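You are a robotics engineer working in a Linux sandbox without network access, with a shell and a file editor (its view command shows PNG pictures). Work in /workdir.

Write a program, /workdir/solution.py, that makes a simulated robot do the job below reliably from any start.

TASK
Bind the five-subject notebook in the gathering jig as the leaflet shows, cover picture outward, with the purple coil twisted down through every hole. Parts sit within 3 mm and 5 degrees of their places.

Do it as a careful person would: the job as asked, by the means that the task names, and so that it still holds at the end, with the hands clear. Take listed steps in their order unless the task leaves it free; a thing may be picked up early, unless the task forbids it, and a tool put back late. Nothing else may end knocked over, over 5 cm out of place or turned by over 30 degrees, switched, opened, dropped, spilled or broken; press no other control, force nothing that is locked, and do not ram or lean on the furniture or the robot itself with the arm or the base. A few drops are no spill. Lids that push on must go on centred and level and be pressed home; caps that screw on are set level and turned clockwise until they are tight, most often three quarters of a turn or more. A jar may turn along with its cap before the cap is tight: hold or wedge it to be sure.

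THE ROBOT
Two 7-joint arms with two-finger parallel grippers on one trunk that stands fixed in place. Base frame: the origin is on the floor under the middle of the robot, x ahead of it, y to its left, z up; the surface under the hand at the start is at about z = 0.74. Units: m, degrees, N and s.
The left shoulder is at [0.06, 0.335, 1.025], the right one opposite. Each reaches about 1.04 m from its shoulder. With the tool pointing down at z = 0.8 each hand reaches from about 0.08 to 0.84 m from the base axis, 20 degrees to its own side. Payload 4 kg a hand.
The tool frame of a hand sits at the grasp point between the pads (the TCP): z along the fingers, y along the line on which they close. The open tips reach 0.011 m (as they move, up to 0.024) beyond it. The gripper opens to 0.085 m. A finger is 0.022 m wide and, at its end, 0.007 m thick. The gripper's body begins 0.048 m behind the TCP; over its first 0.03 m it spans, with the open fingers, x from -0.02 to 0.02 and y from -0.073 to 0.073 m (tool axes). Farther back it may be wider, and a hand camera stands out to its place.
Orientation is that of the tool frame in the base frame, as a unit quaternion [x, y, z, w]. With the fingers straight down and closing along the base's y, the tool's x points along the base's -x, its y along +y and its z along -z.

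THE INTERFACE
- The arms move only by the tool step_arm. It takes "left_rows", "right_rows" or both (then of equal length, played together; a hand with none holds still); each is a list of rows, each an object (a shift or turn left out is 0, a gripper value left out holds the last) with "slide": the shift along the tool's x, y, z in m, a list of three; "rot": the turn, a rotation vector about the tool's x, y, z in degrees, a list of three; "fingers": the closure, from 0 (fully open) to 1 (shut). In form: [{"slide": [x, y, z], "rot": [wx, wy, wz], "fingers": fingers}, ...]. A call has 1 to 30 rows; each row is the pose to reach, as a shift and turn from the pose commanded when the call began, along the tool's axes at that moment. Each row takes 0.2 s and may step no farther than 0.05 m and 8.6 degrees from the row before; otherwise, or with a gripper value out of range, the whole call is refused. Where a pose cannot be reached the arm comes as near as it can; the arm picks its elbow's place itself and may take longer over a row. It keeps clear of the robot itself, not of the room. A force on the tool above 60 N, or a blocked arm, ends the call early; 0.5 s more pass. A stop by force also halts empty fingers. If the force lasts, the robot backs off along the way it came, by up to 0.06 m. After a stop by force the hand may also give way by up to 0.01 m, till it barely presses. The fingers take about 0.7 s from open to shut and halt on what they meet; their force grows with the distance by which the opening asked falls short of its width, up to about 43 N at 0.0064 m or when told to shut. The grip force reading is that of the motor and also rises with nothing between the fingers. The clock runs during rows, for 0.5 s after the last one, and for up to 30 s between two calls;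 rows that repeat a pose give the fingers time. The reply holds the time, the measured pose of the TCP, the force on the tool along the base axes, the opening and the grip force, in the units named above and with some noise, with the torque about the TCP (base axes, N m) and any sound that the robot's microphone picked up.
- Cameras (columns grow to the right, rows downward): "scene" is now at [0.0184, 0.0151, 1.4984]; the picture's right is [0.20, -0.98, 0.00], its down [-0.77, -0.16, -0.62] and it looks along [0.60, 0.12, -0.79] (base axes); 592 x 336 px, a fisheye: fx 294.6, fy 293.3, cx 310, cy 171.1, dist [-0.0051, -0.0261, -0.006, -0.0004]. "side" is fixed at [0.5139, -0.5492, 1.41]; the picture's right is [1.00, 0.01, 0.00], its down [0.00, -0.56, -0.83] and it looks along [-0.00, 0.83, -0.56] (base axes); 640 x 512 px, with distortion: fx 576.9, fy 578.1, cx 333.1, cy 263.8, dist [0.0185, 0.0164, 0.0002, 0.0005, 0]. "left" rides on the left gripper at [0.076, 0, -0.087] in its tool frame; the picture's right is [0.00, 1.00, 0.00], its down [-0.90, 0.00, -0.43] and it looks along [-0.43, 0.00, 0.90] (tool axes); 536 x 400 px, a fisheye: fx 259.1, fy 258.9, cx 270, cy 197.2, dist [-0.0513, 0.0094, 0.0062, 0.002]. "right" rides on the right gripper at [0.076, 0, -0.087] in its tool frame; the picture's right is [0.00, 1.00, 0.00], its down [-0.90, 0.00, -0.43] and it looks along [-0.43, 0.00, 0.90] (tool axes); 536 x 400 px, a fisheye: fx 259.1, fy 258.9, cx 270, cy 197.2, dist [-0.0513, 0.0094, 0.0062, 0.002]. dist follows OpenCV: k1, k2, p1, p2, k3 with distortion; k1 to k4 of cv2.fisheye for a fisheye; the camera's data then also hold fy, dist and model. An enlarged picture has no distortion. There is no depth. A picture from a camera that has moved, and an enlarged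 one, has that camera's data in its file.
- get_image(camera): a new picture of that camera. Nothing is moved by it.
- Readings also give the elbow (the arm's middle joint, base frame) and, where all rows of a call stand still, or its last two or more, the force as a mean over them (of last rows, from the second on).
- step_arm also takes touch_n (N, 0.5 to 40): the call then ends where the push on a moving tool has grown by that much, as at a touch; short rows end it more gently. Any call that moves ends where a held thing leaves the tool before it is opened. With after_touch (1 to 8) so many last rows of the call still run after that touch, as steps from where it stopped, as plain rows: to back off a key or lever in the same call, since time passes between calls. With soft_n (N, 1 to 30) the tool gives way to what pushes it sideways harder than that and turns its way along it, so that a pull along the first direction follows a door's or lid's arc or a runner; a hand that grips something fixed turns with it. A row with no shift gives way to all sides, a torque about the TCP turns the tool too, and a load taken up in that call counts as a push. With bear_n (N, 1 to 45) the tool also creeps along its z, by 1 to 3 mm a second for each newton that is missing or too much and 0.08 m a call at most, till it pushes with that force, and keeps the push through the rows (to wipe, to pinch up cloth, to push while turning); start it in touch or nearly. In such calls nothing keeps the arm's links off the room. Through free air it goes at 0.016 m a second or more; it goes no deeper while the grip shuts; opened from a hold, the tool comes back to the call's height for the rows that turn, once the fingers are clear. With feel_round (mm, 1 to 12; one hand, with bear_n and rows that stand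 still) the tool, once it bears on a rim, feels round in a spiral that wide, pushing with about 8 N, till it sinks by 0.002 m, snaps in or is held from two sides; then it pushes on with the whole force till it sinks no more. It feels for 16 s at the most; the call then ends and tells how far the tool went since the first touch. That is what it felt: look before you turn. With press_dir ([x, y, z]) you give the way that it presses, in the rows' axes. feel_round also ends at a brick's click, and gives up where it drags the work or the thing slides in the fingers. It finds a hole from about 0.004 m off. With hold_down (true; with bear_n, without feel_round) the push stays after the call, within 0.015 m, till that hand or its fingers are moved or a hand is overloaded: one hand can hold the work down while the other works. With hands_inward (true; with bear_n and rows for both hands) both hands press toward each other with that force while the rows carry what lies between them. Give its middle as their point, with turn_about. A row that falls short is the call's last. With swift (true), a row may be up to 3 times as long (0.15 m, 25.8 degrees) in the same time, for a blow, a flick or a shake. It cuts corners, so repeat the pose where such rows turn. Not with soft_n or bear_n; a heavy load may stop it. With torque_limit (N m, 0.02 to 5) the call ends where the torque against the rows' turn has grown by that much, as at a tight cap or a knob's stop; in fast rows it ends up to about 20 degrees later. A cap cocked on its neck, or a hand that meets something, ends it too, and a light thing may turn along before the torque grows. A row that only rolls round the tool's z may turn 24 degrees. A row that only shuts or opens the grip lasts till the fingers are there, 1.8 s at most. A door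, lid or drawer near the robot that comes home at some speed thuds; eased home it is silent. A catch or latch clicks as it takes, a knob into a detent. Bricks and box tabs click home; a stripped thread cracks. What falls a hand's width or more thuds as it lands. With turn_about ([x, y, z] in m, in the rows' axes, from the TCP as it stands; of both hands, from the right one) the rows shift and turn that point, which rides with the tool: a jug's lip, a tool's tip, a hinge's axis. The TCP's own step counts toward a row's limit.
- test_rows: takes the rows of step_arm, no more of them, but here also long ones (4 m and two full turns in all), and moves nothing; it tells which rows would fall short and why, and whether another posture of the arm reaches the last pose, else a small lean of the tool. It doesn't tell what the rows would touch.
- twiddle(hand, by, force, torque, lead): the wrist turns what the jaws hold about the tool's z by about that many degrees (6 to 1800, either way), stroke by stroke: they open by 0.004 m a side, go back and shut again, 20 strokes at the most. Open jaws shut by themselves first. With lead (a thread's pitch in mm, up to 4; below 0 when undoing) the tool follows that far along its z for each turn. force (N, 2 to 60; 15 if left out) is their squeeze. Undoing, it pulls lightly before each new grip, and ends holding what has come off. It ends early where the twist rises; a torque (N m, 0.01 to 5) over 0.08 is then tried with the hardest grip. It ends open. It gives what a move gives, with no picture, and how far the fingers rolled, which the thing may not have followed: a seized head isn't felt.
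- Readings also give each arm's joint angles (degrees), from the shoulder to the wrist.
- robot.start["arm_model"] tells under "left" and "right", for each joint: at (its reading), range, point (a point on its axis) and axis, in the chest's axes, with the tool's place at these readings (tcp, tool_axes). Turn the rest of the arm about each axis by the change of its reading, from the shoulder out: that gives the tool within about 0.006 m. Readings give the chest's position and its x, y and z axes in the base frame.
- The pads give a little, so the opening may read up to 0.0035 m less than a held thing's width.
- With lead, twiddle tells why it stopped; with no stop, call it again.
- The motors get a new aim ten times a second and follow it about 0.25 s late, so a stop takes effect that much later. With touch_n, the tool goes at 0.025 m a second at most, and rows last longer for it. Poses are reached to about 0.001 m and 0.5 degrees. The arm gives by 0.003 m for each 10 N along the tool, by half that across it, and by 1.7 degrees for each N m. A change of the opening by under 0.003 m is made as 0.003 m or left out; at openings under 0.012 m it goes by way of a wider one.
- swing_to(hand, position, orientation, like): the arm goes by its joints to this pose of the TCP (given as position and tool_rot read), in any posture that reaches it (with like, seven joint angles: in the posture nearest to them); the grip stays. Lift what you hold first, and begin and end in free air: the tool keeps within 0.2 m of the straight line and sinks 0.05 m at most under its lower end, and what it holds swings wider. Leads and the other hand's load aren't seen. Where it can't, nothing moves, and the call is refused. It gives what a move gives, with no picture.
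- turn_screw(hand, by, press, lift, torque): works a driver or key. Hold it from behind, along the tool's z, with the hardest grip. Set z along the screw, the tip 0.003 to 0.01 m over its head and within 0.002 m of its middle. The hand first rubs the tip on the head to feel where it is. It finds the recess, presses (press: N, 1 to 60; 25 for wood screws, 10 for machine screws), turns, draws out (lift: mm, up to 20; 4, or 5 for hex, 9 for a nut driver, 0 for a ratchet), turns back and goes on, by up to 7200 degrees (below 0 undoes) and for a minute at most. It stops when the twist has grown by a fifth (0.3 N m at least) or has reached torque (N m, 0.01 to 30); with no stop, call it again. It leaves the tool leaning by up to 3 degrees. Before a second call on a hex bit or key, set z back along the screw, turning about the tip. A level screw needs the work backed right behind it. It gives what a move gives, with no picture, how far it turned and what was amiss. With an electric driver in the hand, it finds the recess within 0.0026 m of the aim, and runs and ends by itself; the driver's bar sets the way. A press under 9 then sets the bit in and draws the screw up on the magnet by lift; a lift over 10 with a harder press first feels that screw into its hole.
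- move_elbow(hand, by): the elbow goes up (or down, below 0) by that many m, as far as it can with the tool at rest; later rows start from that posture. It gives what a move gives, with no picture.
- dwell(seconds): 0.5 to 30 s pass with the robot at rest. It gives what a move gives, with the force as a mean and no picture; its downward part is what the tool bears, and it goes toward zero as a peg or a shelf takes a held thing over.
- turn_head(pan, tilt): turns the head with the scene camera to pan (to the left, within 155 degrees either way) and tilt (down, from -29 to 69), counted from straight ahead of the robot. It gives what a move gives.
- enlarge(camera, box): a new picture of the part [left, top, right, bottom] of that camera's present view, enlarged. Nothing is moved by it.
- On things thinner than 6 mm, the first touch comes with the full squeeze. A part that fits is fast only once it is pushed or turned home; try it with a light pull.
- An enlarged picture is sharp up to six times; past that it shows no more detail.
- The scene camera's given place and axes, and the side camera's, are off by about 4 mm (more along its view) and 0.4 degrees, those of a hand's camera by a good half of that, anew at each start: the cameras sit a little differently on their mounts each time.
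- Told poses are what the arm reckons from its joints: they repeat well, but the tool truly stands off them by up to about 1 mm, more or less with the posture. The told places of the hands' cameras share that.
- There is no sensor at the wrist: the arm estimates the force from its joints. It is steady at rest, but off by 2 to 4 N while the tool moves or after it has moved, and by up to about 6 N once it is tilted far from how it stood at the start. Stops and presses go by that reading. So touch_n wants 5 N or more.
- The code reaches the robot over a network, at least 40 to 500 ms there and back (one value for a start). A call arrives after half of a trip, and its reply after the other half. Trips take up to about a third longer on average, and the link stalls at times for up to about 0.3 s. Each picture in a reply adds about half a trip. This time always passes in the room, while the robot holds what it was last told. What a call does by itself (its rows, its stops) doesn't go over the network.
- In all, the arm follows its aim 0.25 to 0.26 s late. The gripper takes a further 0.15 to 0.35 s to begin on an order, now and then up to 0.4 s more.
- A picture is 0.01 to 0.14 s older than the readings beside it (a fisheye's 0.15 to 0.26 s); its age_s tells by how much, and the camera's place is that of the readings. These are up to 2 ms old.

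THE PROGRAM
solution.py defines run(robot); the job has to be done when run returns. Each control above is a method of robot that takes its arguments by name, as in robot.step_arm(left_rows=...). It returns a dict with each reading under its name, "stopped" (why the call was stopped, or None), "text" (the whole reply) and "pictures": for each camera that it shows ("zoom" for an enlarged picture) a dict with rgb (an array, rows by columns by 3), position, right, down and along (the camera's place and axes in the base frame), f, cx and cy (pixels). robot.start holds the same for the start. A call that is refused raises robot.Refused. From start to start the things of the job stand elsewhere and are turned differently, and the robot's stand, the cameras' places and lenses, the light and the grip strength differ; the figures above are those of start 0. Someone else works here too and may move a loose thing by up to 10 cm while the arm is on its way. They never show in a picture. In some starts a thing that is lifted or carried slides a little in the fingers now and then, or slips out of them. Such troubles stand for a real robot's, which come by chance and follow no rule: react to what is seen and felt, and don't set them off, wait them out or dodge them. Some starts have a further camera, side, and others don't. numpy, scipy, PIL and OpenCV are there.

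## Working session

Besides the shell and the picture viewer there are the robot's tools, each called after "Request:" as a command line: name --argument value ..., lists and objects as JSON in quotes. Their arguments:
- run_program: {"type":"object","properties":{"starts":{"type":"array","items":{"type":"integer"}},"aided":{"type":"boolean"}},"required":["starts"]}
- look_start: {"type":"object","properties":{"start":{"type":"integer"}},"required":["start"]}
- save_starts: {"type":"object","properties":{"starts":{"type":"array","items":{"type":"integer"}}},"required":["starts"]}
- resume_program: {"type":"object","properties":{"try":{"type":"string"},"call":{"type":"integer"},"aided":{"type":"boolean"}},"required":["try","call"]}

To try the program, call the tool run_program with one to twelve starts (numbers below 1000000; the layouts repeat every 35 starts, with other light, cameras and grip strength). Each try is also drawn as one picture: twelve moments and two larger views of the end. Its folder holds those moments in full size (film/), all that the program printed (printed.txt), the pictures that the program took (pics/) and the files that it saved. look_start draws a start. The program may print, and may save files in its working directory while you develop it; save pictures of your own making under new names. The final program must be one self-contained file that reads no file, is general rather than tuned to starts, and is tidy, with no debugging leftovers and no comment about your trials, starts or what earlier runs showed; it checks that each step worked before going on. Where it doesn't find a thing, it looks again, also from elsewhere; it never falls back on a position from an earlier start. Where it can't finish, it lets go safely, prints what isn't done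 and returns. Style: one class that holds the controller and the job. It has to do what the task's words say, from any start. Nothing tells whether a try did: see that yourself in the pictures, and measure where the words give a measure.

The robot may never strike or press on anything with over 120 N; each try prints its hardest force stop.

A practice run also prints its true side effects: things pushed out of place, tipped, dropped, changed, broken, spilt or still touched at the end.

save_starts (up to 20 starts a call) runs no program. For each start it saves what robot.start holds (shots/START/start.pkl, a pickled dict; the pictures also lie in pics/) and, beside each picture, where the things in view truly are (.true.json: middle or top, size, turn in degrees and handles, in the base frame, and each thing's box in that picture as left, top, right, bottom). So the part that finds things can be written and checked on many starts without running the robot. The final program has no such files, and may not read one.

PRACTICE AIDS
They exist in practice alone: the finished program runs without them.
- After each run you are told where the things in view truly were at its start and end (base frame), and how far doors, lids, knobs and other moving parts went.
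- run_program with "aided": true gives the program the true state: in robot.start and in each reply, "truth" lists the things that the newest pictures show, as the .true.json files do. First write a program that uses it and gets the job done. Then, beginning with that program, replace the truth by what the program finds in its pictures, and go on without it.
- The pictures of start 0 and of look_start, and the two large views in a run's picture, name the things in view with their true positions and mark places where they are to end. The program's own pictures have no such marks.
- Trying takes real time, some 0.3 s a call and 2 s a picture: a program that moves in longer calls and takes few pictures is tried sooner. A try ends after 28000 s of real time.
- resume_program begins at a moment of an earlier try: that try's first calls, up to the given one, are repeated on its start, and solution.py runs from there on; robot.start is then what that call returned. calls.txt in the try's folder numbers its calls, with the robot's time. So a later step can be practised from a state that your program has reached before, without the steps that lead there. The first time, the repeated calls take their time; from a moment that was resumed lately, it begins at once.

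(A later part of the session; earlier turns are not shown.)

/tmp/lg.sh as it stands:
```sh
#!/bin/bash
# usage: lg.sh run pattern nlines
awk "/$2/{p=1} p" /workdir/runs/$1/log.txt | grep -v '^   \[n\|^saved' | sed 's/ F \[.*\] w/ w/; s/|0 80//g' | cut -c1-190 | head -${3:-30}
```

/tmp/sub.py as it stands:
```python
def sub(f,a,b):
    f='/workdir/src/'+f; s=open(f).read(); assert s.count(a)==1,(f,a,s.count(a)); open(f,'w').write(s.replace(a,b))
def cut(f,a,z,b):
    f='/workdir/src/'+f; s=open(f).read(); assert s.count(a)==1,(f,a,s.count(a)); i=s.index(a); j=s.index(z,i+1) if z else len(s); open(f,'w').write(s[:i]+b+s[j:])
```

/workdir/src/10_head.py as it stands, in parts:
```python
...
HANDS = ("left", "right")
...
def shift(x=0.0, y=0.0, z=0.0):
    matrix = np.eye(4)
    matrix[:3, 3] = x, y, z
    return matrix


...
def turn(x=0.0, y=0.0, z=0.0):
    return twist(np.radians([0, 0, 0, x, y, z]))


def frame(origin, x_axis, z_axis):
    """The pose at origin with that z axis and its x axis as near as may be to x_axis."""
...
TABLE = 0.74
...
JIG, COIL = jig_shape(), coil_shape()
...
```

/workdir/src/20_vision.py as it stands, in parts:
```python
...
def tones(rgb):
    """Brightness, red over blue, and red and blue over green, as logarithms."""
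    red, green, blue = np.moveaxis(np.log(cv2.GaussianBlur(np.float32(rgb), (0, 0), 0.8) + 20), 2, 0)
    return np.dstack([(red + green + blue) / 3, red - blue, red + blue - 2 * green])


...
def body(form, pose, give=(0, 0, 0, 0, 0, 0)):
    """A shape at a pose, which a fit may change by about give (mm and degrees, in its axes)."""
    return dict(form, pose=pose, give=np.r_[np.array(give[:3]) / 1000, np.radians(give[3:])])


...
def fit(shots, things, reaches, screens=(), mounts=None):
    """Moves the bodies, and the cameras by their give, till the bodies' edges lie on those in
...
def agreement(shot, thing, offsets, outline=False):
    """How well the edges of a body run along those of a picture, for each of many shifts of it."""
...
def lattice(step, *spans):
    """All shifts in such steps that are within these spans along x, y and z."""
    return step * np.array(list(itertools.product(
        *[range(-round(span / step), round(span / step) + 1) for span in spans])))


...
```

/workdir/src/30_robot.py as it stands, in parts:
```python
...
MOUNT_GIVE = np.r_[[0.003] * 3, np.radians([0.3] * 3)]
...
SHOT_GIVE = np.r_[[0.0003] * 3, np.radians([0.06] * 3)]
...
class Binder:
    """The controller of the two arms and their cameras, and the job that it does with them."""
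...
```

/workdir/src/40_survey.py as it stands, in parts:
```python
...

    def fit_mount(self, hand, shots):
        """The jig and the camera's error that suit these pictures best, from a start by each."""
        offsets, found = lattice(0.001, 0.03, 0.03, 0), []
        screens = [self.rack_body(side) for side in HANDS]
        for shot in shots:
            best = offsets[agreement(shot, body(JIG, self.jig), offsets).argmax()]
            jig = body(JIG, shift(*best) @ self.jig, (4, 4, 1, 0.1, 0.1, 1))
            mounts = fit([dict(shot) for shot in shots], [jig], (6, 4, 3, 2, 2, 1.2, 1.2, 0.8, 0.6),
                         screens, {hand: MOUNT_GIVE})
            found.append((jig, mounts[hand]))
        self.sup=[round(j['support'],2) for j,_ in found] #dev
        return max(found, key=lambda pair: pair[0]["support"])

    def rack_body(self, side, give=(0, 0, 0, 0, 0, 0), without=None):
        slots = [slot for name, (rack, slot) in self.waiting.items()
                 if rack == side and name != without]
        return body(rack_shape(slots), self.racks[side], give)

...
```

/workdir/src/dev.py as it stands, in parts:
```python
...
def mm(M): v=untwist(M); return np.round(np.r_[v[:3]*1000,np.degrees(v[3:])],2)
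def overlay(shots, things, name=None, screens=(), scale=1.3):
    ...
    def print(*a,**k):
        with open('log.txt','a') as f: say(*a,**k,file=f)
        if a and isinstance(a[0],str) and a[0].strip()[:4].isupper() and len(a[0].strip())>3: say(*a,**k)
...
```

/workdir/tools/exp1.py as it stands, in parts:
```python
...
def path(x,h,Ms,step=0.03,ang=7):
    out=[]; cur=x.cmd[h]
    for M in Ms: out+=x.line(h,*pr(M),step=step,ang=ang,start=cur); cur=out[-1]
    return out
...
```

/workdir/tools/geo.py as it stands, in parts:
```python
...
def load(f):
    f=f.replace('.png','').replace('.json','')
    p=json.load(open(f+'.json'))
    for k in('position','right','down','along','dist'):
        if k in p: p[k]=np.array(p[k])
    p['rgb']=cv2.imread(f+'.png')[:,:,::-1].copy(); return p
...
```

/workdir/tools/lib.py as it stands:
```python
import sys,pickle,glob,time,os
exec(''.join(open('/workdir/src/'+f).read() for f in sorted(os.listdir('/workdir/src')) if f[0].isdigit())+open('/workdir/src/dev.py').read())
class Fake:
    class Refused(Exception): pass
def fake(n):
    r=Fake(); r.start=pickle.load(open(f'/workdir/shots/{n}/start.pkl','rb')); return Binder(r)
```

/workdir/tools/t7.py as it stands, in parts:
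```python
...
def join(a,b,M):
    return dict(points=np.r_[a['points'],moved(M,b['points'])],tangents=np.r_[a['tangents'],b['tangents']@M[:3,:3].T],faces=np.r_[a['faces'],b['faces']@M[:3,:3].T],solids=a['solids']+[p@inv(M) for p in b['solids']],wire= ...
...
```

```bash
cd /workdir && cat > tools/m7.py <<'EOF'
exec(open('/workdir/tools/lib.py').read())
import json,re
for run in sorted(os.listdir('/workdir/runs')):
    if not run.startswith(tuple(sys.argv[1:])): continue
    d=f'/workdir/runs/{run}/'; f0=d+('survey.pkl' if os.path.exists(d+'survey.pkl') else 'end.pkl'); st=pickle.load(open(f0,'rb'))
    Z=[]
    for f in sorted(os.listdir(d+'pics'))[:60]:
        if f.endswith('zoom.json'):
            p=json.load(open(d+'pics/'+f))
            if p['position'][2]<1.3 and len(Z)<8:
                p['rgb']=np.ascontiguousarray(cv2.imread(d+'pics/'+f[:-4]+'png')[:,:,::-1]); Z.append(p)
    b=Binder.__new__(Binder); b.__dict__.update(st); true=np.array([round((st['jig'][0,3]-.008)/.05)*.05+.008,round((st['jig'][1,3]+.008)/.05)*.05-.008])
    b.jig=shift(*(true+np.random.uniform(-.015,.015,2)),TABLE)@turn(z=np.random.uniform(-.7,.7)); out=[]
    old=re.findall(r'tune \w+ 4 \[(.*?)\].*\] (\S+)',open(d+'log.txt').read())
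    for k,hand in enumerate(HANDS[:len(Z)//4]):
        shots=[dict(p,camera=hand,eye=frame(p['position'],p['right'],p['along']),tones=tones(p['rgb']),give=SHOT_GIVE,arms=np.zeros((0,4)),screens=[]) for p in Z[4*k:4*k+4]]
        t=time.time(); jig,m=b.fit_mount(hand,shots); o=np.array(old[k][0].split(),float)
        out.append('%s %s old %s %s'%((mm(jig['pose'])[:3]-np.r_[true*1000,740]).round(1),' '.join('%.2f'%s for s in b.sup),(o[:3]-np.r_[true*1000,740]).round(1),old[k][1]))
    print(run[2:3]+run[9:],' | '.join(out),'%.1f'%(time.time()-t))
EOF
(python3 tools/m7.py 036 > /tmp/o1 &  python3 tools/m7.py 035 > /tmp/o2; wait); cat /tmp/o1 /tmp/o2; /tmp/lg.sh 036_start74 '^right' 60 | cut -c1-165
```

```text
6106 [ 0.4 -0.1  1.1] 0.87 0.87 0.87 0.87 old [11.1  0.1  1.1] 0.26 2.7
6107 [ 0.5 -0.5  0.7] 0.90 0.90 0.90 0.90 old [ 0.7 -0.5 -0.4] 0.91 | [ 0.1  0.4 -0.3] 0.73 0.73 0.73 0.73 old [ 1.1  0.8 -1.4] 0.73 3.7
6110 [-0.4 -0.4  0.5] 0.83 0.83 0.83 0.83 old [-0.1 -0.4  0.1] 0.83 | [ 0.4 -0.4 -0.7] 0.81 0.81 0.81 0.81 old [-0.   0.2 -1.7] 0.81 3.0
6112 [1.4 1.5 0.8] 0.85 0.85 0.85 0.85 old [ 1.7  1.4 -0.5] 0.86 | [ 0.  -0.2  0.1] 0.84 0.84 0.84 0.84 old [-0.3 -0.2  0.8] 0.84 3.4
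6114 [-0.6  0.6  0.6] 0.83 0.83 0.82 0.83 old [-0.7  0.5  0.2] 0.83 | [-0.5  0.1 -0.1] 0.84 0.84 0.84 0.84 old [-0.7 -0.6 -0. ] 0.84 2.6
6117 [-1.   0.5  0.4] 0.89 0.89 0.89 0.89 old [-1.2  0.4  0.3] 0.89 | [-0.9 -0.3 -0.1] 0.76 0.76 0.76 0.76 old [-1.5 -1.   1.9] 0.75 3.4
6122 [0.3 1.1 0.7] 0.85 0.85 0.85 0.85 old [0.7 1.  0. ] 0.85 | [-0.8  0.5 -0.5] 0.80 0.80 0.80 0.80 old [-1.7  0.3 -0.3] 0.8 6.9
674 [-1.2  0.   0.5] 0.88 0.88 0.88 0.88 old [-1.1  0.2 -0.1] 0.88 | [-0.  -0.7 -0.1] 0.70 0.85 0.85 0.69 old [-2.8 -1.2  0.9] 0.7 2.4
684 [0.7 0.2 0.8] 0.84 0.84 0.84 0.84 old [ 1.2 -0.   0.4] 0.84 | [ 0.   0.6 -0.5] 0.78 0.78 0.78 0.78 old [ 0.2  0.9 -2.4] 0.78 2.9
685 [-0.   0.1  0.4] 0.81 0.81 0.81 0.81 old [ 0.2 -0.1  0.2] 0.81 | [ 3.3  2.1 -1.4] 0.56 0.53 0.54 0.53 old [ 4.1  2.8 -1.9] 0.54 2.4
686 [0.9 0.2 0.4] 0.80 0.80 0.80 0.80 old [0.8 0.1 0.7] 0.81 | [-1.2 -0.5 -0.3] 0.83 0.83 0.82 0.83 old [-1.4 -1.5  1.6] 0.82 3.1
688 [-0.3 -0.8  0.6] 0.83 0.83 0.83 0.83 old [-0.3 -0.9  0.3] 0.83 | [ 0.1  0.1 -0.5] 0.79 0.79 0.79 0.79 old [ 1.2  0.6 -1.8] 0.79 2.3
549 [0.2 0.6 0.7] 0.85 0.85 0.85 0.85 old [0.3 0.6 0.1] 0.85 | [ 0.6  0.6 -0.6] 0.82 0.82 0.82 0.82 old [ 0.9  1.1 -2.6] 0.82 2.3
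550 [-0.5  0.2  1. ] 0.80 0.80 0.80 0.80 old [-0.8  0.6  1.1] 0.8 | [-0.7  1.3  0. ] 0.82 0.82 0.82 0.82 old [-0.8  0.3  1.1] 0.81 2.9
551 [0.7 0.8 0.9] 0.83 0.83 0.83 0.83 old [0.8 0.5 0.6] 0.83 | [-1.2  0.3 -0.9] 0.85 0.86 0.85 0.86 old [-0.8  0.4 -1.1] 0.86 2.8
553 [-0.1  1.2  1. ] 0.84 0.84 0.84 0.83 old [-0.5  1.   2.3] 0.83 | [-4.  -0.3 -0.2] 0.80 0.81 0.80 0.81 old [-3.7 -0.2 -0.3] 0.81 1.9
571 [-0.4  0.8  1. ] 0.83 0.83 0.83 0.83 old [0.1 0.8 0.3] 0.82 | [-0.3  0.9 -0.1] 0.75 0.75 0.75 0.75 old [-0.6  1.3 -1.2] 0.76 3.3
572 [0.1 0.1 0.6] 0.84 0.84 0.84 0.84 old [0.  0.2 0.9] 0.84 | [-0.2  0.1 -0.5] 0.76 0.76 0.76 0.76 old [ 0.2  0.2 -1.5] 0.76 3.3
575 [0.5 0.2 0.7] 0.86 0.86 0.86 0.85 old [0.6 0.9 0. ] 0.86 | [ 0.   0.6 -0.7] 0.80 0.80 0.80 0.80 old [ 0.4  2.3 -1.3] 0.8 4.0
577 [-0.4  0.3 -0.2] 0.87 0.86 0.86 0.86 old [-0.2  0.5 -0.7] 0.87 | [ 0.4  0.3 -0.2] 0.86 0.86 0.86 0.86 old [ 0.3  0.2 -1.2] 0.86 2.6
578 [0.1 0.4 0.6] 0.87 0.87 0.87 0.87 old [ 0.4  0.6 -0.6] 0.87 | [ 0.4 -0.2 -0.2] 0.85 0.85 0.85 0.85 old [-0.4 -1.5  2. ] 0.85 2.2
579 [-0.6  0.   0.7] 0.87 0.87 0.87 0.87 old [-0.7 -0.1  1.4] 0.87 | [-0.2 -0.6 -0.6] 0.85 0.85 0.85 0.85 old [-0.4 -1.2  0.5] 0.84 2.4
582 [ 0.6  1.5 -0.1] 0.75 0.75 0.75 0.75 old [ 0.4  1.7 -0. ] 0.76 | [-1.1 -0.1 -0.2] 0.74 0.74 0.74 0.74 old [-0.9  2.5 -1.3] 0.66 3.1
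587 [-0.2 -0.7  0.3] 0.82 0.82 0.82 0.82 old [-0.6 -0.8  0.8] 0.82 | [ 0.5 -1.7  0.1] 0.83 0.83 0.83 0.83 old [ 0.4 -1.2  0.1] 0.83 2.9
right [-22.8, 64.5, -79.4, 120.0, -11.2, -33.9, -116.1]
anchor [-2.82 -4.19 -1.95  0.05 -0.1  -0.04] 0.44
anchor [-4.28 -6.28 -2.47 -0.02 -0.04 -0.06] 0.46
anchor [-2.15 -3.53 -1.37  0.26 -0.19 -0.02] 0.44
 coil None [ 3.74  0.15 -0.09  0.5  -2.52  2.9 ] [0.87 0.85 0.83 0.69 0.33 0.25 0.21 0.19]
take coil 30 -130 [ 29.   8.  18. 125.  41.  30. -80.]
 coil left [ 3.65  2.96 -0.02  0.6  -2.52  4.5 ] [0.47 0.4  0.37 0.28 0.27 0.24 0.23 0.19]
coil l 488.0 [0.5194, 0.3756, 0.899] w 0.0297 j7 -91.2 
     0 az -130 coil [ 3.8 -3.4  7.8 -0.8  0.4] 0.99 cover [ 0.6 -1.1 -0.1] 0.33 lag 0 w 0.029 t 495.0
    -7 az -130 coil [-0.9  0.7 12.7  0.1  0.1] 0.97 cover [ 0.6 -1.2  0. ] 0.31 lag -7 w 0.029 t 497.3
anchor [-6.55 -9.28 -4.24 -0.05 -0.16 -0.04] 0.31
anchor [-4.9  -8.91 -3.91  0.12  0.07 -0.03] 0.30
anchor [ 5.25  8.04  4.13  0.16  0.07 -0.04] 0.31
    -7 az -130 coil [-0.8 -0.1 12.2  0.2  0.4] 0.96 cover [ 1.6 -6.1  0.1] 0.45 lag 0 w 0.029 t 502.7
    -7 az -130 coil [-0.  -0.5  4.9 -0.5  0.1] 0.95 cover [ 1.5 -6.3  0.3] 0.47 lag 0 w 0.029 t 504.9
    -7 az -130 coil [ 0.2 -0.3 -0.1  0.1 -0.3] 0.99 cover [ 1.5 -6.3  0.7] 0.53 lag 0 w 0.029 t 507.0
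   -37 az -160 coil [ 1.8  2.3  0.6 -0.1  0. ] 0.97 cover [ 1.6 -6.1  0.6] 0.50 lag 0 w 0.029 t 509.8
   -67 az -190 coil [1.7 1.8 0.4 0.  0.1] 1.00 cover [ 1.9 -0.3 -1.2] 0.57 lag 0 w 0.029 t 512.6
   -97 az -220 coil [ 4.5  0.1  0.  -0.3  0.3] 0.51 cover [ 1.4  0.8 -0.2] 0.54 lag 0 w 0.029 t 515.4
  -127 az -250 coil [ 9.8  0.8  3.4 -0.9 -0.7] 0.46 cover [ 1.4  1.3 -0.3] 0.53 lag 0 w 0.03 t 518.2
back -127 0 -0.0001 0.0098
   T b(-4.2 1.1 -0.0|0 83) p(-6.2 1.1 -0.4|0 83) p(-9.1 0.1 -0.9|0 83) p(-11.3 0.1 -0.2|0 83) p(-13.2 0.1 -0.6|0 83) p(-16.4 0.1 -0.1|0 83) f(-17.3 0.1 -0.3|0 83) s(
   -67 az -190 coil [ 3.4 -8.9 -1.5  0.6 -3.2] 0.80 cover [ 1.3 -4.1 -0.6] 0.58 lag 0 w 0.029 t 523.3
   -97 az -220 coil [ 4.9 -1.   0.5 -0.7 -0.7] 0.66 cover [1.1 0.7 0. ] 0.51 lag 0 w 0.029 t 526.5
  -127 az -250 coil [11.2 -1.3  1.3 -2.5 -2. ] 0.62 cover [ 1.5  2.9 -0.4] 0.52 lag 0 w 0.0304 t 529.3
back -127 0 0.0010 0.0113
   T b(-4.2 1.1 -0.0|0 83) p(-6.2 1.1 -0.4|0 83) p(-9.1 0.1 -0.9|0 83) p(-11.3 0.1 -0.2|0 83) p(-13.2 0.1 -0.6|0 83) p(-16.4 0.1 -0.1|0 83) f(-17.3 0.1 -0.3|0 83) s(
   -67 az -190 coil [  1.  -11.2  -0.6  -0.8  -1.2] 0.72 cover [ 2.3  0.1 -1. ] 0.48 lag 0 w 0.029 t 533.7
   -97 az -220 coil [ 0.1 -0.3 -0.7 -1.8 -0.3] 0.94 cover [ 1.4 -1.2 -2.1] 0.80 lag 0 w 0.029 t 537.6
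  -127 az -250 coil [ 1.7  0.7 -0.5 -0.4 -0.1] 0.95 cover [ 1.3 -0.4 -1.2] 0.58 lag 0 w 0.029 t 540.5
regrip 0.3092 15.0 [-7.0, 45.6, -27.6, 42.9, -0.1, 93.2, 55.4]
  -127 az -130 coil [ 4.6 -0.1 -0.8  0.   0.4] 0.98 cover [ 0.7 -0.9 -0.1] 0.31 lag 0 w 0.0297 t 555.2
  -157 az -160 coil [ 1.1  1.2 -0.4 -0.2  0.1] 1.00 cover [ 1.3 -4.8 -0.1] 0.52 lag 0 w 0.0297 t 558.3
  -187 az -190 coil [ 1.5  1.6 -0.3 -0.2  0. ] 0.99 cover [-0.1 -0.5 -0.6] 0.69 lag 0 w 0.0297 t 561.2
  -217 az -220 coil [ 2.3  1.4 -0.1 -0.  -0.1] 0.98 cover [ 0.5  2.  -1.5] 0.62 lag 0 w 0.0297 t 564.0
  -247 az -250 coil [ 2.3  0.8  0.8 -0.4 -0.2] 0.98 cover [-0.   3.9 -1.1] 0.68 lag 0 w 0.0297 t 566.8
regrip 0.306 15.0 [-3.4, 47.1, -25.7, 38.8, 3.6, 97.5, 54.3]
  -247 az -130 coil [ 4.6 -0.   0.2  0.5  0.2] 0.99 cover [-1.3  1.2 -0.2] 0.59 lag 0 w 0.0297 t 581.6
  -262 az -160 coil [ 3.2  2.3  0.5  0.1 -0.8] 0.95 cover [-0.1  4.2 -1.1] 0.60 lag 14 w 0.0297 t 584.5
  -292 az -190 coil [ 1.6  0.4 -0.1 -0.3  0.4] 0.47 cover [-0.4  2.  -0.3] 0.61 lag 0 w 0.0297 t 587.8
  -254 az -220 coil [ 3.8  1.7 -0.5 -2.4 -3.4] 0.80 cover [ 0.2  4.6 -1.2] 0.59 lag 68 w 0.0297 t 590.7
back -254 68 0.0031 0.0042
   T b(-1.2 6.1 0.5|-1 80) p(-6.3 5.1 0.6|0 82) p(-8.3 5.1 0.3|0 82) p(-10.3 5.1 -0.1|0 82) p(-13.2 6.1 -0.6|0 82) p(-15.2 7.1 -0.9|0 82) f(-17.3 9.1 -0.3|0 82) s(-1
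  -219 az -160 coil [ 1.2 -2.8  0.6  0.9 -1.1] 1.00 cover [-0.2 -0.5  0.4] 0.21 lag -25 w 0.0297 t 594.7
  -249 az -190 coil [ 1.6  0.4  2.  -0.2  0. ] 0.93 cover [-0.2  3.3 -0.7] 0.74 lag 0 w 0.0297 t 597.5
  -275 az -220 coil [ 1.8  1.3  1.   0.  -0.2] 0.99 cover [ 0.5  3.7 -1.1] 0.66 lag 3 w 0.0297 t 600.3
  -305 az -250 coil [ 2.2  0.7  1.  -0.1  0.3] 0.95 cover [ 0.4  3.7 -1.1] 0.67 lag 0 w 0.0297 t 603.1
regrip 0.3044 15.0 [3.8, 52.6, -21.0, 26.1, 6.6, 107.7, 53.4]
  -305 az -130 coil [4.2 0.1 0.4 0.3 0.3] 0.98 cover [-0.8  0.4 -0.2] 0.65 lag 0 w 0.029 t 617.6
  -253 az -160 coil [ 4.   0.5  0.6  0.1 -0.8] 0.96 cover [-0.6  3.4 -0.7] 0.53 lag 82 w 0.029 t 620.5
back -253 82 0.0029 0.0041
   T b(-1.2 8.1 0.5) p(-6.3 5.1 0.6|0 82) p(-8.3 5.1 0.3|0 82) p(-10.3 5.1 -0.1|0 82) p(-13.2 6.1 -0.6|0 82) p(-15.4 7.1 0.0|0 82) f(-17.3 9.1 -0.3|0 82) s(-9.0 60.1
  -291 az -130 coil [ 1.   1.2  2.7  1.4 -1. ] 0.98 cover [2.1 0.3 1. ] 0.69 lag -68 w 0.029 t 623.7
  -321 az -160 coil [ 1.9  1.4  1.6 -0.3 -0.1] 0.98 cover [ 0.5  4.4 -0.6] 0.72 lag 0 w 0.029 t 626.5
  -351 az -190 coil [ 3.2  1.2  0.8 -0.2  0.1] 0.47 cover [-0.8  3.8 -0.2] 0.60 lag 0 w 0.0297 t 629.3
  -381 az -220 coil [ 3.5  1.9  1.  -1.6 -2.3] 0.65 cover [-1.4  2.9 -0.1] 0.56 lag 0 w 0.0297 t 632.7
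  -411 az -250 coil [ 3.7  0.9  0.4 -3.3 -2.1] 0.93 cover [-0.1  4.5 -1.2] 0.54 lag 0 w 0.0297 t 635.5
regrip 0.3016 15.0 [1.9, 49.8, -21.7, 32.1, 6.2, 103.5, 53.8]
  -411 az -130 coil [ 6.5  1.  -0.6  0.4 -0.2] 0.93 cover [ 0.8 -0.5  0.1] 0.58 lag 0 w 0.029 t 649.9
  -471 az -190 coil [ 7.7  2.8  0.2  0.  -1.2] 0.93 cover [-0.3  1.9 -0.5] 0.58 lag 0 w 0.0297 t 654.3
```

```bash
cd /workdir && cat > /tmp/t.py <<'EOF'
exec(open('/workdir/tools/lib.py').read())
import json,re
d='/workdir/runs/036_start85/'; st=pickle.load(open(d+'survey.pkl','rb')); Z=[]
for f in sorted(os.listdir(d+'pics'))[:60]:
    if f.endswith('zoom.json'):
        p=json.load(open(d+'pics/'+f))
        if p['position'][2]<1.3 and len(Z)<8:
            p['rgb']=np.ascontiguousarray(cv2.imread(d+'pics/'+f[:-4]+'png')[:,:,::-1]); Z.append(p)
shots=[dict(p,camera='right',eye=frame(p['position'],p['right'],p['along']),tones=tones(p['rgb']),give=SHOT_GIVE,arms=np.zeros((0,4)),screens=[]) for p in Z[4:]]
J=shift(.558,.192,.74); off=lattice(.001,.03,.03,0)
for s in shots:
    a=agreement(s,body(JIG,J),off); print(off[a.argmax()]*1000,a.max())
A=overlay(shots,[body(JIG,J)],scale=.9)
for reaches in ((6, 4, 3, 2, 2, 1.2, 1.2, 0.8, 0.6),(12,8,6, 4, 3, 2, 2, 1.2, 1.2, 0.8, 0.6),(4,4,4, 3,3, 2, 2, 1.2, 1.2, 0.8, 0.6)):
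  for g in (1,2):
    S=[dict(s) for s in shots]; jig=body(JIG,J,(4,4,1,.1,.1,1)); m=fit(S,[jig],reaches,(),{'right':MOUNT_GIVE*g}); print(mm(jig['pose']),mm(m['right']),jig['support'])
cv2.imwrite('/workdir/v/a.png',np.vstack([A,overlay(S,[jig],scale=.9)]))
EOF
python3 /tmp/t.py
```

```text
[5. 3. 0.] 0.7277407409399103
[-4.  1.  0.] 0.6453307395176892
[5. 1. 0.] 0.6340516478939038
[-3.  4.  0.] 0.6108454193467515
[558.41 192.74 739.57   0.06  -0.01  -0.08] [-2.85  0.05 -1.83 -0.03 -0.31 -0.08] 0.7755040625940415
[558.39 192.71 739.63   0.05  -0.01  -0.07] [-2.86  0.05 -1.9  -0.03 -0.31 -0.09] 0.7773766546329723
[558.4  192.74 739.58   0.06  -0.01  -0.08] [-2.85  0.05 -1.83 -0.03 -0.31 -0.08] 0.7779115257297623
[558.39 192.71 739.64   0.06  -0.01  -0.07] [-2.85  0.04 -1.91 -0.03 -0.31 -0.09] 0.7791817087845969
[558.4  192.75 739.57   0.06  -0.01  -0.08] [-2.85  0.04 -1.83 -0.03 -0.31 -0.08] 0.7767077941619019
[558.39 192.7  739.64   0.06  -0.01  -0.07] [-2.85  0.04 -1.91 -0.03 -0.31 -0.09] 0.7815884476534296
```

View /workdir/v/a.png

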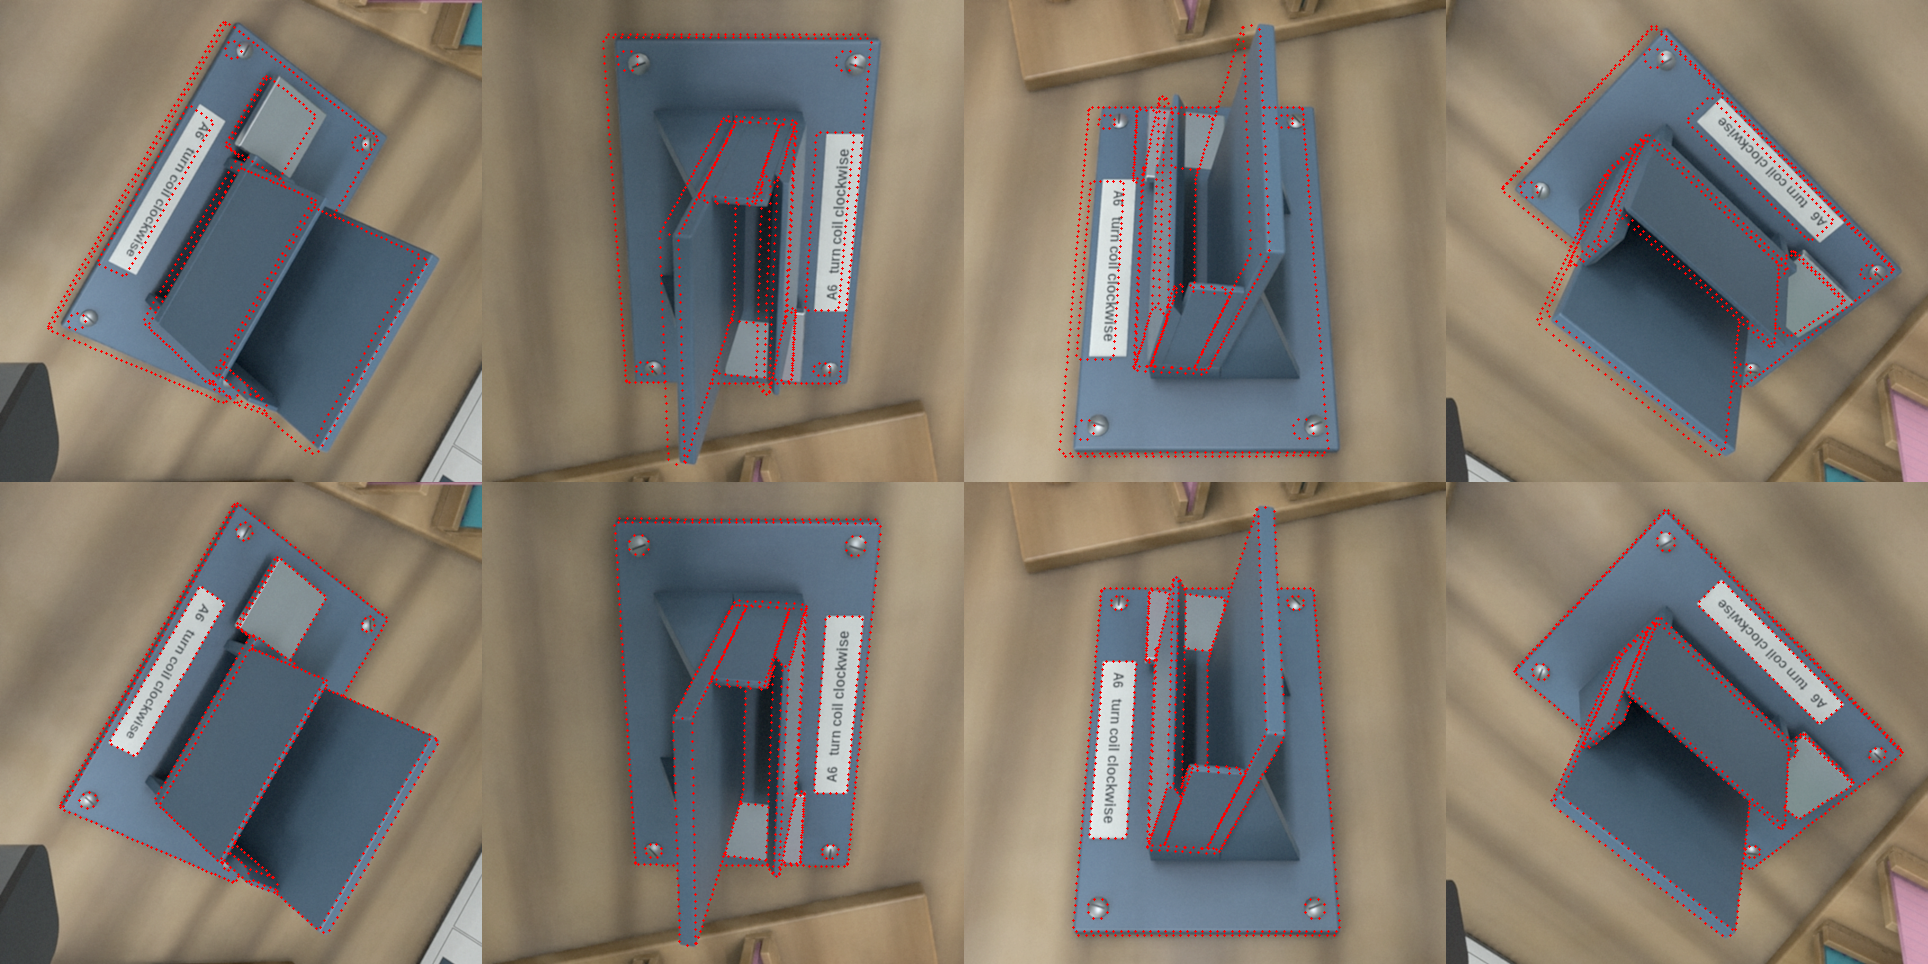

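```bash
cd /workdir && python3 - <<'EOF'
exec(open('/tmp/sub.py').read())
cut('40_survey.py','    def fit_mount','            mounts = fit(','''    def fit_mount(self, hand, shots):
        """The jig and the camera's error that suit these pictures best. The fit starts from where
        each of them shows the jig, and from the mean of those places."""
        offsets, found = lattice(0.001, 0.03, 0.03, 0), []
        screens = [self.rack_body(side) for side in HANDS]
        starts = [offsets[agreement(shot, body(JIG, self.jig), offsets).argmax()] for shot in shots]
        for start in starts + [np.mean(starts, 0)]:
            jig = body(JIG, shift(*start) @ self.jig, (4, 4, 1, 0.1, 0.1, 1))
''')
EOF
python3 tools/m7.py 036_start85 036_start74; for s in 112 88; do echo == $s; awk '/^saved twist_in/{p=1} p' runs/036_start$s/log.txt | grep -v '^   \[n\|^saved' | sed 's/ F \[.*\] w/ w/; s/|0 80//g; s/p([^)]*) //g; s/ t [0-9.]*$//' | cut -c1-150 | head -42; done
```

```text
674 [-1.2  0.   0.5] 0.88 0.88 0.88 0.88 0.88 old [-1.1  0.2 -0.1] 0.88 | [-0.1 -0.7 -0.1] 0.85 0.85 0.85 0.85 0.85 old [-2.8 -1.2  0.9] 0.7 1.8
685 [-0.   0.1  0.4] 0.81 0.81 0.81 0.81 0.81 old [ 0.2 -0.1  0.2] 0.81 | [ 0.4  0.8 -0.5] 0.54 0.54 0.54 0.53 0.78 old [ 4.1  2.8 -1.9] 0.54 1.8
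== 112
anchor [ 0.6   0.34  0.64  0.27 -0.13 -0.13] 0.95
 -5760 az -273 coil [ 1.4  1.   0.4  0.2 -0.2] 0.90 cover [-0.2  2.9 -0.3] 0.99 lag 0 w 0.0295
 -5760 az -273 coil [ 2.   0.3 -0.4  0.2 -0.1] 0.89 cover [-0.2  2.8 -0.4] 0.93 lag 0 w 0.0295
 -5760 az -273 coil [-1.7 -0.1  0.4  0.5 -0.5] 0.87 cover [-2.2  2.  -0.3] 0.96 lag 0 w 0.0295
 -5760 az -273 coil [ 0.2  0.1 -0.2  0.4  0.2] 0.87 cover [-1.6  2.  -0.5] 0.95 lag 0 w 0.0295
 -5760 az -273 coil [ 0.1  0.1 -0.6 -0.   0.4] 0.94 cover [-1.5  2.  -0.4] 0.93 lag 0 w 0.0551
INSPECT -0.3 0.6 0.4 2.5 0.79
   T b(-1.1 0.1 -0.5) f(-15.4 2.1 0.0|1 80) s(-8.1 57.1 -0.7|0 79)
regrip 0.1579 0.0 [1.9, 46.0, -21.4, 65.3, 10.8, 80.9, 72.5]
 -5760 az -300 coil [ 2.8  0.1 -0.3  0.1 -0.2] 0.91 cover [-0.2  1.9 -0.2] 0.96 lag 0 w 0.0295
 -5760 az -299 coil [ 0.1  0.4  0.3  0.2 -0.4] 0.88 cover [-2.1  1.9 -0.4] 0.94 lag 0 w 0.0295
 -5760 az -299 coil [ 1.5  0.1 -0.1  0.  -0. ] 0.90 cover [-1.4  1.9 -0.3] 0.95 lag 0 w 0.0295
 -5760 az -299 coil [-1.1  0.2  0.4  0.4 -0.3] 0.90 cover [-2.4  2.  -0.3] 0.94 lag 0 w 0.0295
 -5760 az -299 coil [ 0.4  0.   0.2  0.6 -0.1] 0.90 cover [-2.1  1.9 -0.3] 0.95 lag 0 w 0.0295
 -5760 az -299 coil [ 1.6  0.2 -0.4  0.   0.2] 0.92 cover [-1.3  2.  -0.4] 0.95 lag 0 w 0.0551
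INSPECT 0.2 1.7 0.2 2.3 0.89
   T b(-1.1 0.1 -0.5) f(-15.4 2.1 0.0) s(-6.2 57.1 -0.4|0 79)
regrip 0.1579 0.0 [-0.4, 47.5, -27.3, 64.4, 15.4, 82.2, 95.2]
 -5759 az -240 coil [ 0.8  1.2 -0.1  0.7 -0.1] 0.84 cover [-0.4  2.3 -0.2] 0.95 lag 0 w 0.0295
 -5760 az -240 coil [0.1 0.4 0.9 0.2 0.1] 0.91 cover [-0.6  2.  -0.3] 0.95 lag 0 w 0.0295
 -5760 az -240 coil [ 0.9  0.2 -0.2  0.   0.1] 0.89 cover [-0.5  2.  -0.4] 0.95 lag 0 w 0.0295
 -5760 az -240 coil [-1.8  0.  -0.3  0.2  0. ] 0.87 cover [-1.8  1.7 -0.5] 0.92 lag 0 w 0.0295
 -5760 az -240 coil [-0.2 -0.   0.4  0.7  0.3] 0.83 cover [-0.8  1.8 -0.3] 0.95 lag 0 w 0.0295
 -5760 az -240 coil [ 0.6  1.4 -0.8 -0.7 -0.3] 0.95 cover [-0.3  1.8 -0.3] 0.96 lag 0 w 0.0551
INSPECT -7.3 1.8 0.7 1.5 0.96
   T b(-1.1 0.1 -0.5) f(-15.2 1.1 -0.9) s(-7.0 58.1 -1.5|-7 80)
regrip 0.1577 0.0 [5.9, 43.9, -13.0, 67.4, 5.5, 78.7, 42.4]
 -5767 az -300 coil [ 2.7  0.4 -0.4  0.  -0.3] 0.90 cover [-0.3  1.7 -0.3] 0.97 lag 0 w 0.0292
 -5760 az -292 coil [ 0.8  0.4 -0.1  0.3 -0.7] 0.90 cover [-0.9  1.7 -0.4] 0.97 lag 0 w 0.0292
 -5760 az -292 coil [ 1.3  0.3  0.   0.3 -0.2] 0.89 cover [-0.9  1.6 -0.3] 0.97 lag 0 w 0.0292
 -5760 az -292 coil [-0.7  0.2  0.   0.5 -0. ] 0.88 cover [-1.7  1.6 -0.3] 0.96 lag 0 w 0.0292
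 -5760 az -292 coil [-0.2  0.3  0.   0.6 -0.3] 0.89 cover [-1.7  1.6 -0.4] 0.95 lag 0 w 0.0292
 -5760 az -292 coil [ 1.2  0.6 -0.4 -0.1 -0.3] 0.91 cover [-1.5  1.6 -0.3] 0.94 lag 0 w 0.0547
INSPECT -9.8 1.4 0.4 2.2 0.87
   T b(-1.1 0.1 -0.5) f(-15.4 1.1 0.0|1 80) s(-7.0 57.1 -1.5|-10 80)
regrip 0.1577 0.0 [-0.1, 47.1, -25.9, 64.7, 13.9, 81.8, 89.2]
 -5769 az -300 coil [ 3.4  0.3 -0.3  0.1 -0.4] 0.86 cover [ 0.3  2.3 -0.1] 0.96 lag 0 w 0.0292
 -5760 az -290 coil [-0.2  0.6  0.6  0.5 -0.3] 0.87 cover [-1.4  2.2 -0.3] 0.97 lag 0 w 0.0292
 -5760 az -290 coil [ 1.3  0.3 -0.2  0.2 -0.1] 0.89 cover [-1.4  2.1 -0.3] 0.97 lag 0 w 0.0292
 -5760 az -290 coil [-0.   0.2  0.4  0.6 -0.2] 0.89 cover [-1.7  2.2 -0.3] 0.98 lag 0 w 0.0292
 -5760 az -290 coil [-0.7  0.3 -0.4  0.6 -0.1] 0.90 cover [-1.9  2.2 -0.4] 0.92 lag 0 w 0.0292
 -5760 az -290 coil [ 0.7  0.8 -0.6 -0.2 -0.1] 0.90 cover [-1.5  2.1 -0.5] 0.92 lag 0 w 0.0547
== 88
anchor [-0.23  0.1   0.26  0.06  0.21 -0.05] 0.87
 -5760 az -274 coil [ 1.8  0.7  0.5  0.2 -0.2] 0.91 cover [ 0.3  1.6 -0.2] 0.97 lag 0 w 0.0293
 -5760 az -274 coil [ 1.2  0.6  0.8  0.4 -0.3] 0.91 cover [ 0.1  1.6 -0.2] 0.96 lag 0 w 0.0293
 -5760 az -274 coil [-1.   0.4 -0.2  0.6  0. ] 0.89 cover [-1.6  1.4 -0.4] 0.92 lag 0 w 0.0293
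 -5760 az -274 coil [-0.5  0.5  0.   0.7 -0.1] 0.89 cover [-1.4  1.5 -0.4] 0.93 lag 0 w 0.0293
 -5760 az -274 coil [ 1.   1.3 -0.6 -0.2 -0.2] 0.91 cover [-0.   1.3 -0.4] 0.93 lag 0 w 0.0548
INSPECT 9.2 1.7 0.3 1.0 0.95
   T b(-1.1 1.1 -0.5) f(-15.2 1.1 -0.9) s(-8.1 58.1 -0.7|9 80)
regrip 0.1582 0.0 [12.1, 61.1, 7.3, 30.0, -9.3, 99.2, 86.1]
 -5750 az -240 coil [-1.1  1.2 -0.6 -0.1 -0.5] 0.91 cover [ 0.9  1.4 -0.3] 0.89 lag 0 w 0.0297
 -5760 az -249 coil [0.1 0.7 0.6 0.4 0.2] 0.90 cover [ 0.2  1.5 -0.3] 0.96 lag 0 w 0.0297
 -5760 az -249 coil [ 2.1  0.3 -0.2  0.1 -0.3] 0.92 cover [ 0.2  1.4 -0.4] 0.92 lag 0 w 0.0297
 -5760 az -249 coil [-1.7  0.4 -0.   0.2  0. ] 0.89 cover [-1.5  1.4 -0.3] 0.91 lag 0 w 0.0297
 -5760 az -249 coil [-0.4  0.4  0.6  0.6  0.2] 0.90 cover [-1.3  1.5 -0.3] 0.94 lag 0 w 0.0297
 -5760 az -249 coil [ 1.6  0.7 -0.2  0.1 -0.1] 0.92 cover [-0.9  1.4 -0.3] 0.93 lag 0 w 0.0552
INSPECT -10.8 1.8 0.1 1.6 0.87
   T b(-1.1 1.1 -0.5) f(-15.4 1.1 0.0|1 80) s(-7.0 57.1 -1.5|-12 80)
regrip 0.1576 0.0 [13.2, 61.6, 10.1, 29.1, -10.9, 100.2, 60.9]
 -5770 az -300 coil [ 1.3  0.8 -0.3 -0.1 -0.2] 0.90 cover [-1.   1.4 -0.3] 0.93 lag 0 w 0.0297
 -5760 az -289 coil [ 0.   0.4  0.6  0.3 -0.4] 0.92 cover [-1.   1.5 -0.2] 0.95 lag 0 w 0.0297
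 -5760 az -289 coil [1.6 0.3 0.3 0.2 0. ] 0.93 cover [-0.6  1.5 -0.3] 0.94 lag 0 w 0.0297
 -5760 az -289 coil [-1.   0.4 -0.3  0.4 -0.3] 0.89 cover [-1.5  1.5 -0.3] 0.92 lag 0 w 0.0297
 -5760 az -289 coil [ 0.6  0.4  0.6  0.9 -0.3] 0.90 cover [-1.4  1.5 -0.3] 0.96 lag 0 w 0.0297
 -5760 az -289 coil [ 1.4  1.4 -0.5 -0.6 -0.6] 0.94 cover [ 0.1  1.5 -0.3] 0.95 lag 0 w 0.0548
INSPECT 0.2 2.1 0.9 1.0 0.96
   T b(-1.1 1.1 -0.5) f(-15.2 1.1 -0.9) s(-7.2 58.1 -0.5)
```

```bash
cd /workdir && for s in 86 114 122 107 110 88 112 84; do echo "$s: $(grep -E '^back|^stopped' runs/036_start$s/log.txt | awk '{ if ($1=="back") printf "%s/%s/%.1f/%.1f ", $2,$3,$4*1000,$5*1000; else printf "STOP "}')"; done; for s in 107 110; do grep -B7 -A3 '^AGAIN' runs/036_start$s/log.txt | grep -E '^edge |   T|tamp' | sed 's/|0 80//g'; done; grep -A3 '^LOST' runs/036_start85/log.txt | cut -c1-250
```

```text
86: 
114: 
122: -607/0/6.3/1.3 -607/0/6.1/3.4 -1087/0/5.4/2.3 -1447/0/5.1/2.3 -1447/0/5.0/0.4 -1679/0/5.5/1.4 -1799/0/5.9/1.6 -1954/25/2.1/0.4 -2014/0/4.6/0.3 -2494/0/5.2/0.9 -2491/0/5.8/1.9 
107: 
110: -1267/0/4.5/1.2 -1267/0/5.0/1.4 -1747/0/4.6/1.2 -1747/0/4.5/0.1 -2587/0/5.4/2.6 
88: 
112: -1630/-187/4.6/2.4 -2273/0/4.8/0.6 
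84: 
tamp at 1.11 1.51
   T b(-1.1 1.1 -0.5) p(-3.0 0.1 -0.8) p(-5.2 0.1 -0.2) p(-8.1 0.1 -0.7) p(-10.3 0.1 -0.1) p(-13.2 3.1 -0.6|1 80) f(-16.4 3.1 -0.1|1 80)
tamp at 1.11 1.82
   T b(-1.1 1.1 -0.5) p(-3.0 0.1 -0.8) p(-5.2 0.1 -0.2) p(-8.1 0.1 -0.7) p(-10.3 0.1 -0.1) p(-13.2 28.1 -0.6|1 80) f(-15.2 1.1 -0.9|1 80)
edge [ 1.6  3.  11.2 12. ] [0.25 0.12 0.14 0.13] 0.012
AGAIN tamp
   T b(-1.1 1.1 -0.5) p(-3.0 0.1 -0.8) p(-5.2 0.1 -0.2) p(-8.1 0.1 -0.7) p(-10.3 0.1 -0.1) p(-13.2 6.1 -0.6|1 80) f(-16.4 2.1 -0.1|1 80)
tamp at 1.31 1.11
   T b(-1.1 1.1 -0.5) p(-3.0 0.1 -0.8) p(-5.2 0.1 -0.2) p(-8.1 0.1 -0.7) p(-10.3 0.1 -0.1) p(-13.2 6.1 -0.6|1 80) f(-16.4 2.1 -0.1|1 80)
tamp at 1.31 1.11
   T b(-1.1 1.1 -0.5) p(-3.0 0.1 -0.8) p(-5.2 0.1 -0.2) p(-8.1 0.1 -0.7) p(-10.3 0.1 -0.1) p(-13.2 7.1 -0.6|1 80) f(-15.4 3.1 0.0|1 80)
edge [3.  4.6 6.6] [0.24 0.08 0.16] 0.009
AGAIN tamp
   T b(-1.1 1.1 -0.5) p(-3.0 0.1 -0.8) p(-5.2 0.1 -0.2) p(-8.1 0.1 -0.7) p(-10.3 0.1 -0.1) p(-13.2 6.1 -0.6|1 80) f(-16.4 3.1 -0.1|1 80)
tamp at 1.11 1.11
   T b(-1.1 0.1 -0.5) p(-3.0 0.1 -0.8) p(-5.2 0.1 -0.2) p(-8.1 0.1 -0.7) p(-10.3 0.1 -0.1) p(-13.2 6.1 -0.6|1 80) f(-15.4 3.1 0.0|1 80)
tamp at 1.13 0.61
   T b(-1.1 8.1 -0.5|-1 80) p(-3.0 2.1 -0.8|-1 80) p(-6.2 1.1 -0.4|-1 80) p(-8.1 1.1 -0.7|-1 80) p(-11.3 0.1 -0.2|-1 80) p(-13.2 0.1 -0.6|-1 80) f(-15.4 2.1 0.0|-1 80)
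tamp at 1.13 0.84
   T b(-1.1 8.1 -0.5|-1 80) p(-3.0 2.1 -0.8|-1 80) p(-6.2 1.1 -0.4|-1 80) p(-8.1 0.1 -0.7|-1 80) p(-11.3 0.1 -0.2|-1 80) p(-13.2 0.1 -0.6|-1 80) f(-15.2 0.1 -0.9|-1 80)
edge [0.  6.6] [0.29 0.29] 0.006
AGAIN tamp
   T b(-1.1 6.1 -0.5|-1 80) p(-4.0 0.1 -1.0|-1 80) p(-6.2 0.1 -0.4|-1 80) p(-8.1 0.1 -0.7|-1 80) p(-11.3 0.1 -0.2|-1 80) p(-13.2 0.1 -0.6|-1 80) f(-15.4 0.1 0.0|-1 80)
tamp at 1.33 1.81
   T b(-2.1 1.1 -0.7|-1 80) p(-4.0 0.1 -1.0|-1 80) p(-6.2 0.1 -0.4|-1 80) p(-8.1 0.1 -0.7|-1 80) p(-11.3 0.1 -0.2|-1 80) p(-13.2 0.1 -0.6|-1 80) f(-15.4 0.1 0.0|-1 80)
LOST cover
lost l 322.3 [0.6107, 0.3945, 0.9749] F [-1.2, -1.1, 1.2] T [0.37, -0.21, -0.02] w 0.0 j7 -96.5 stopped in row 8 (left hand): the held thing left the tool; the commanded pose is now the measured one
time_s: 322.3
left_position: [0.6107, 0.3945, 0.9749]
```

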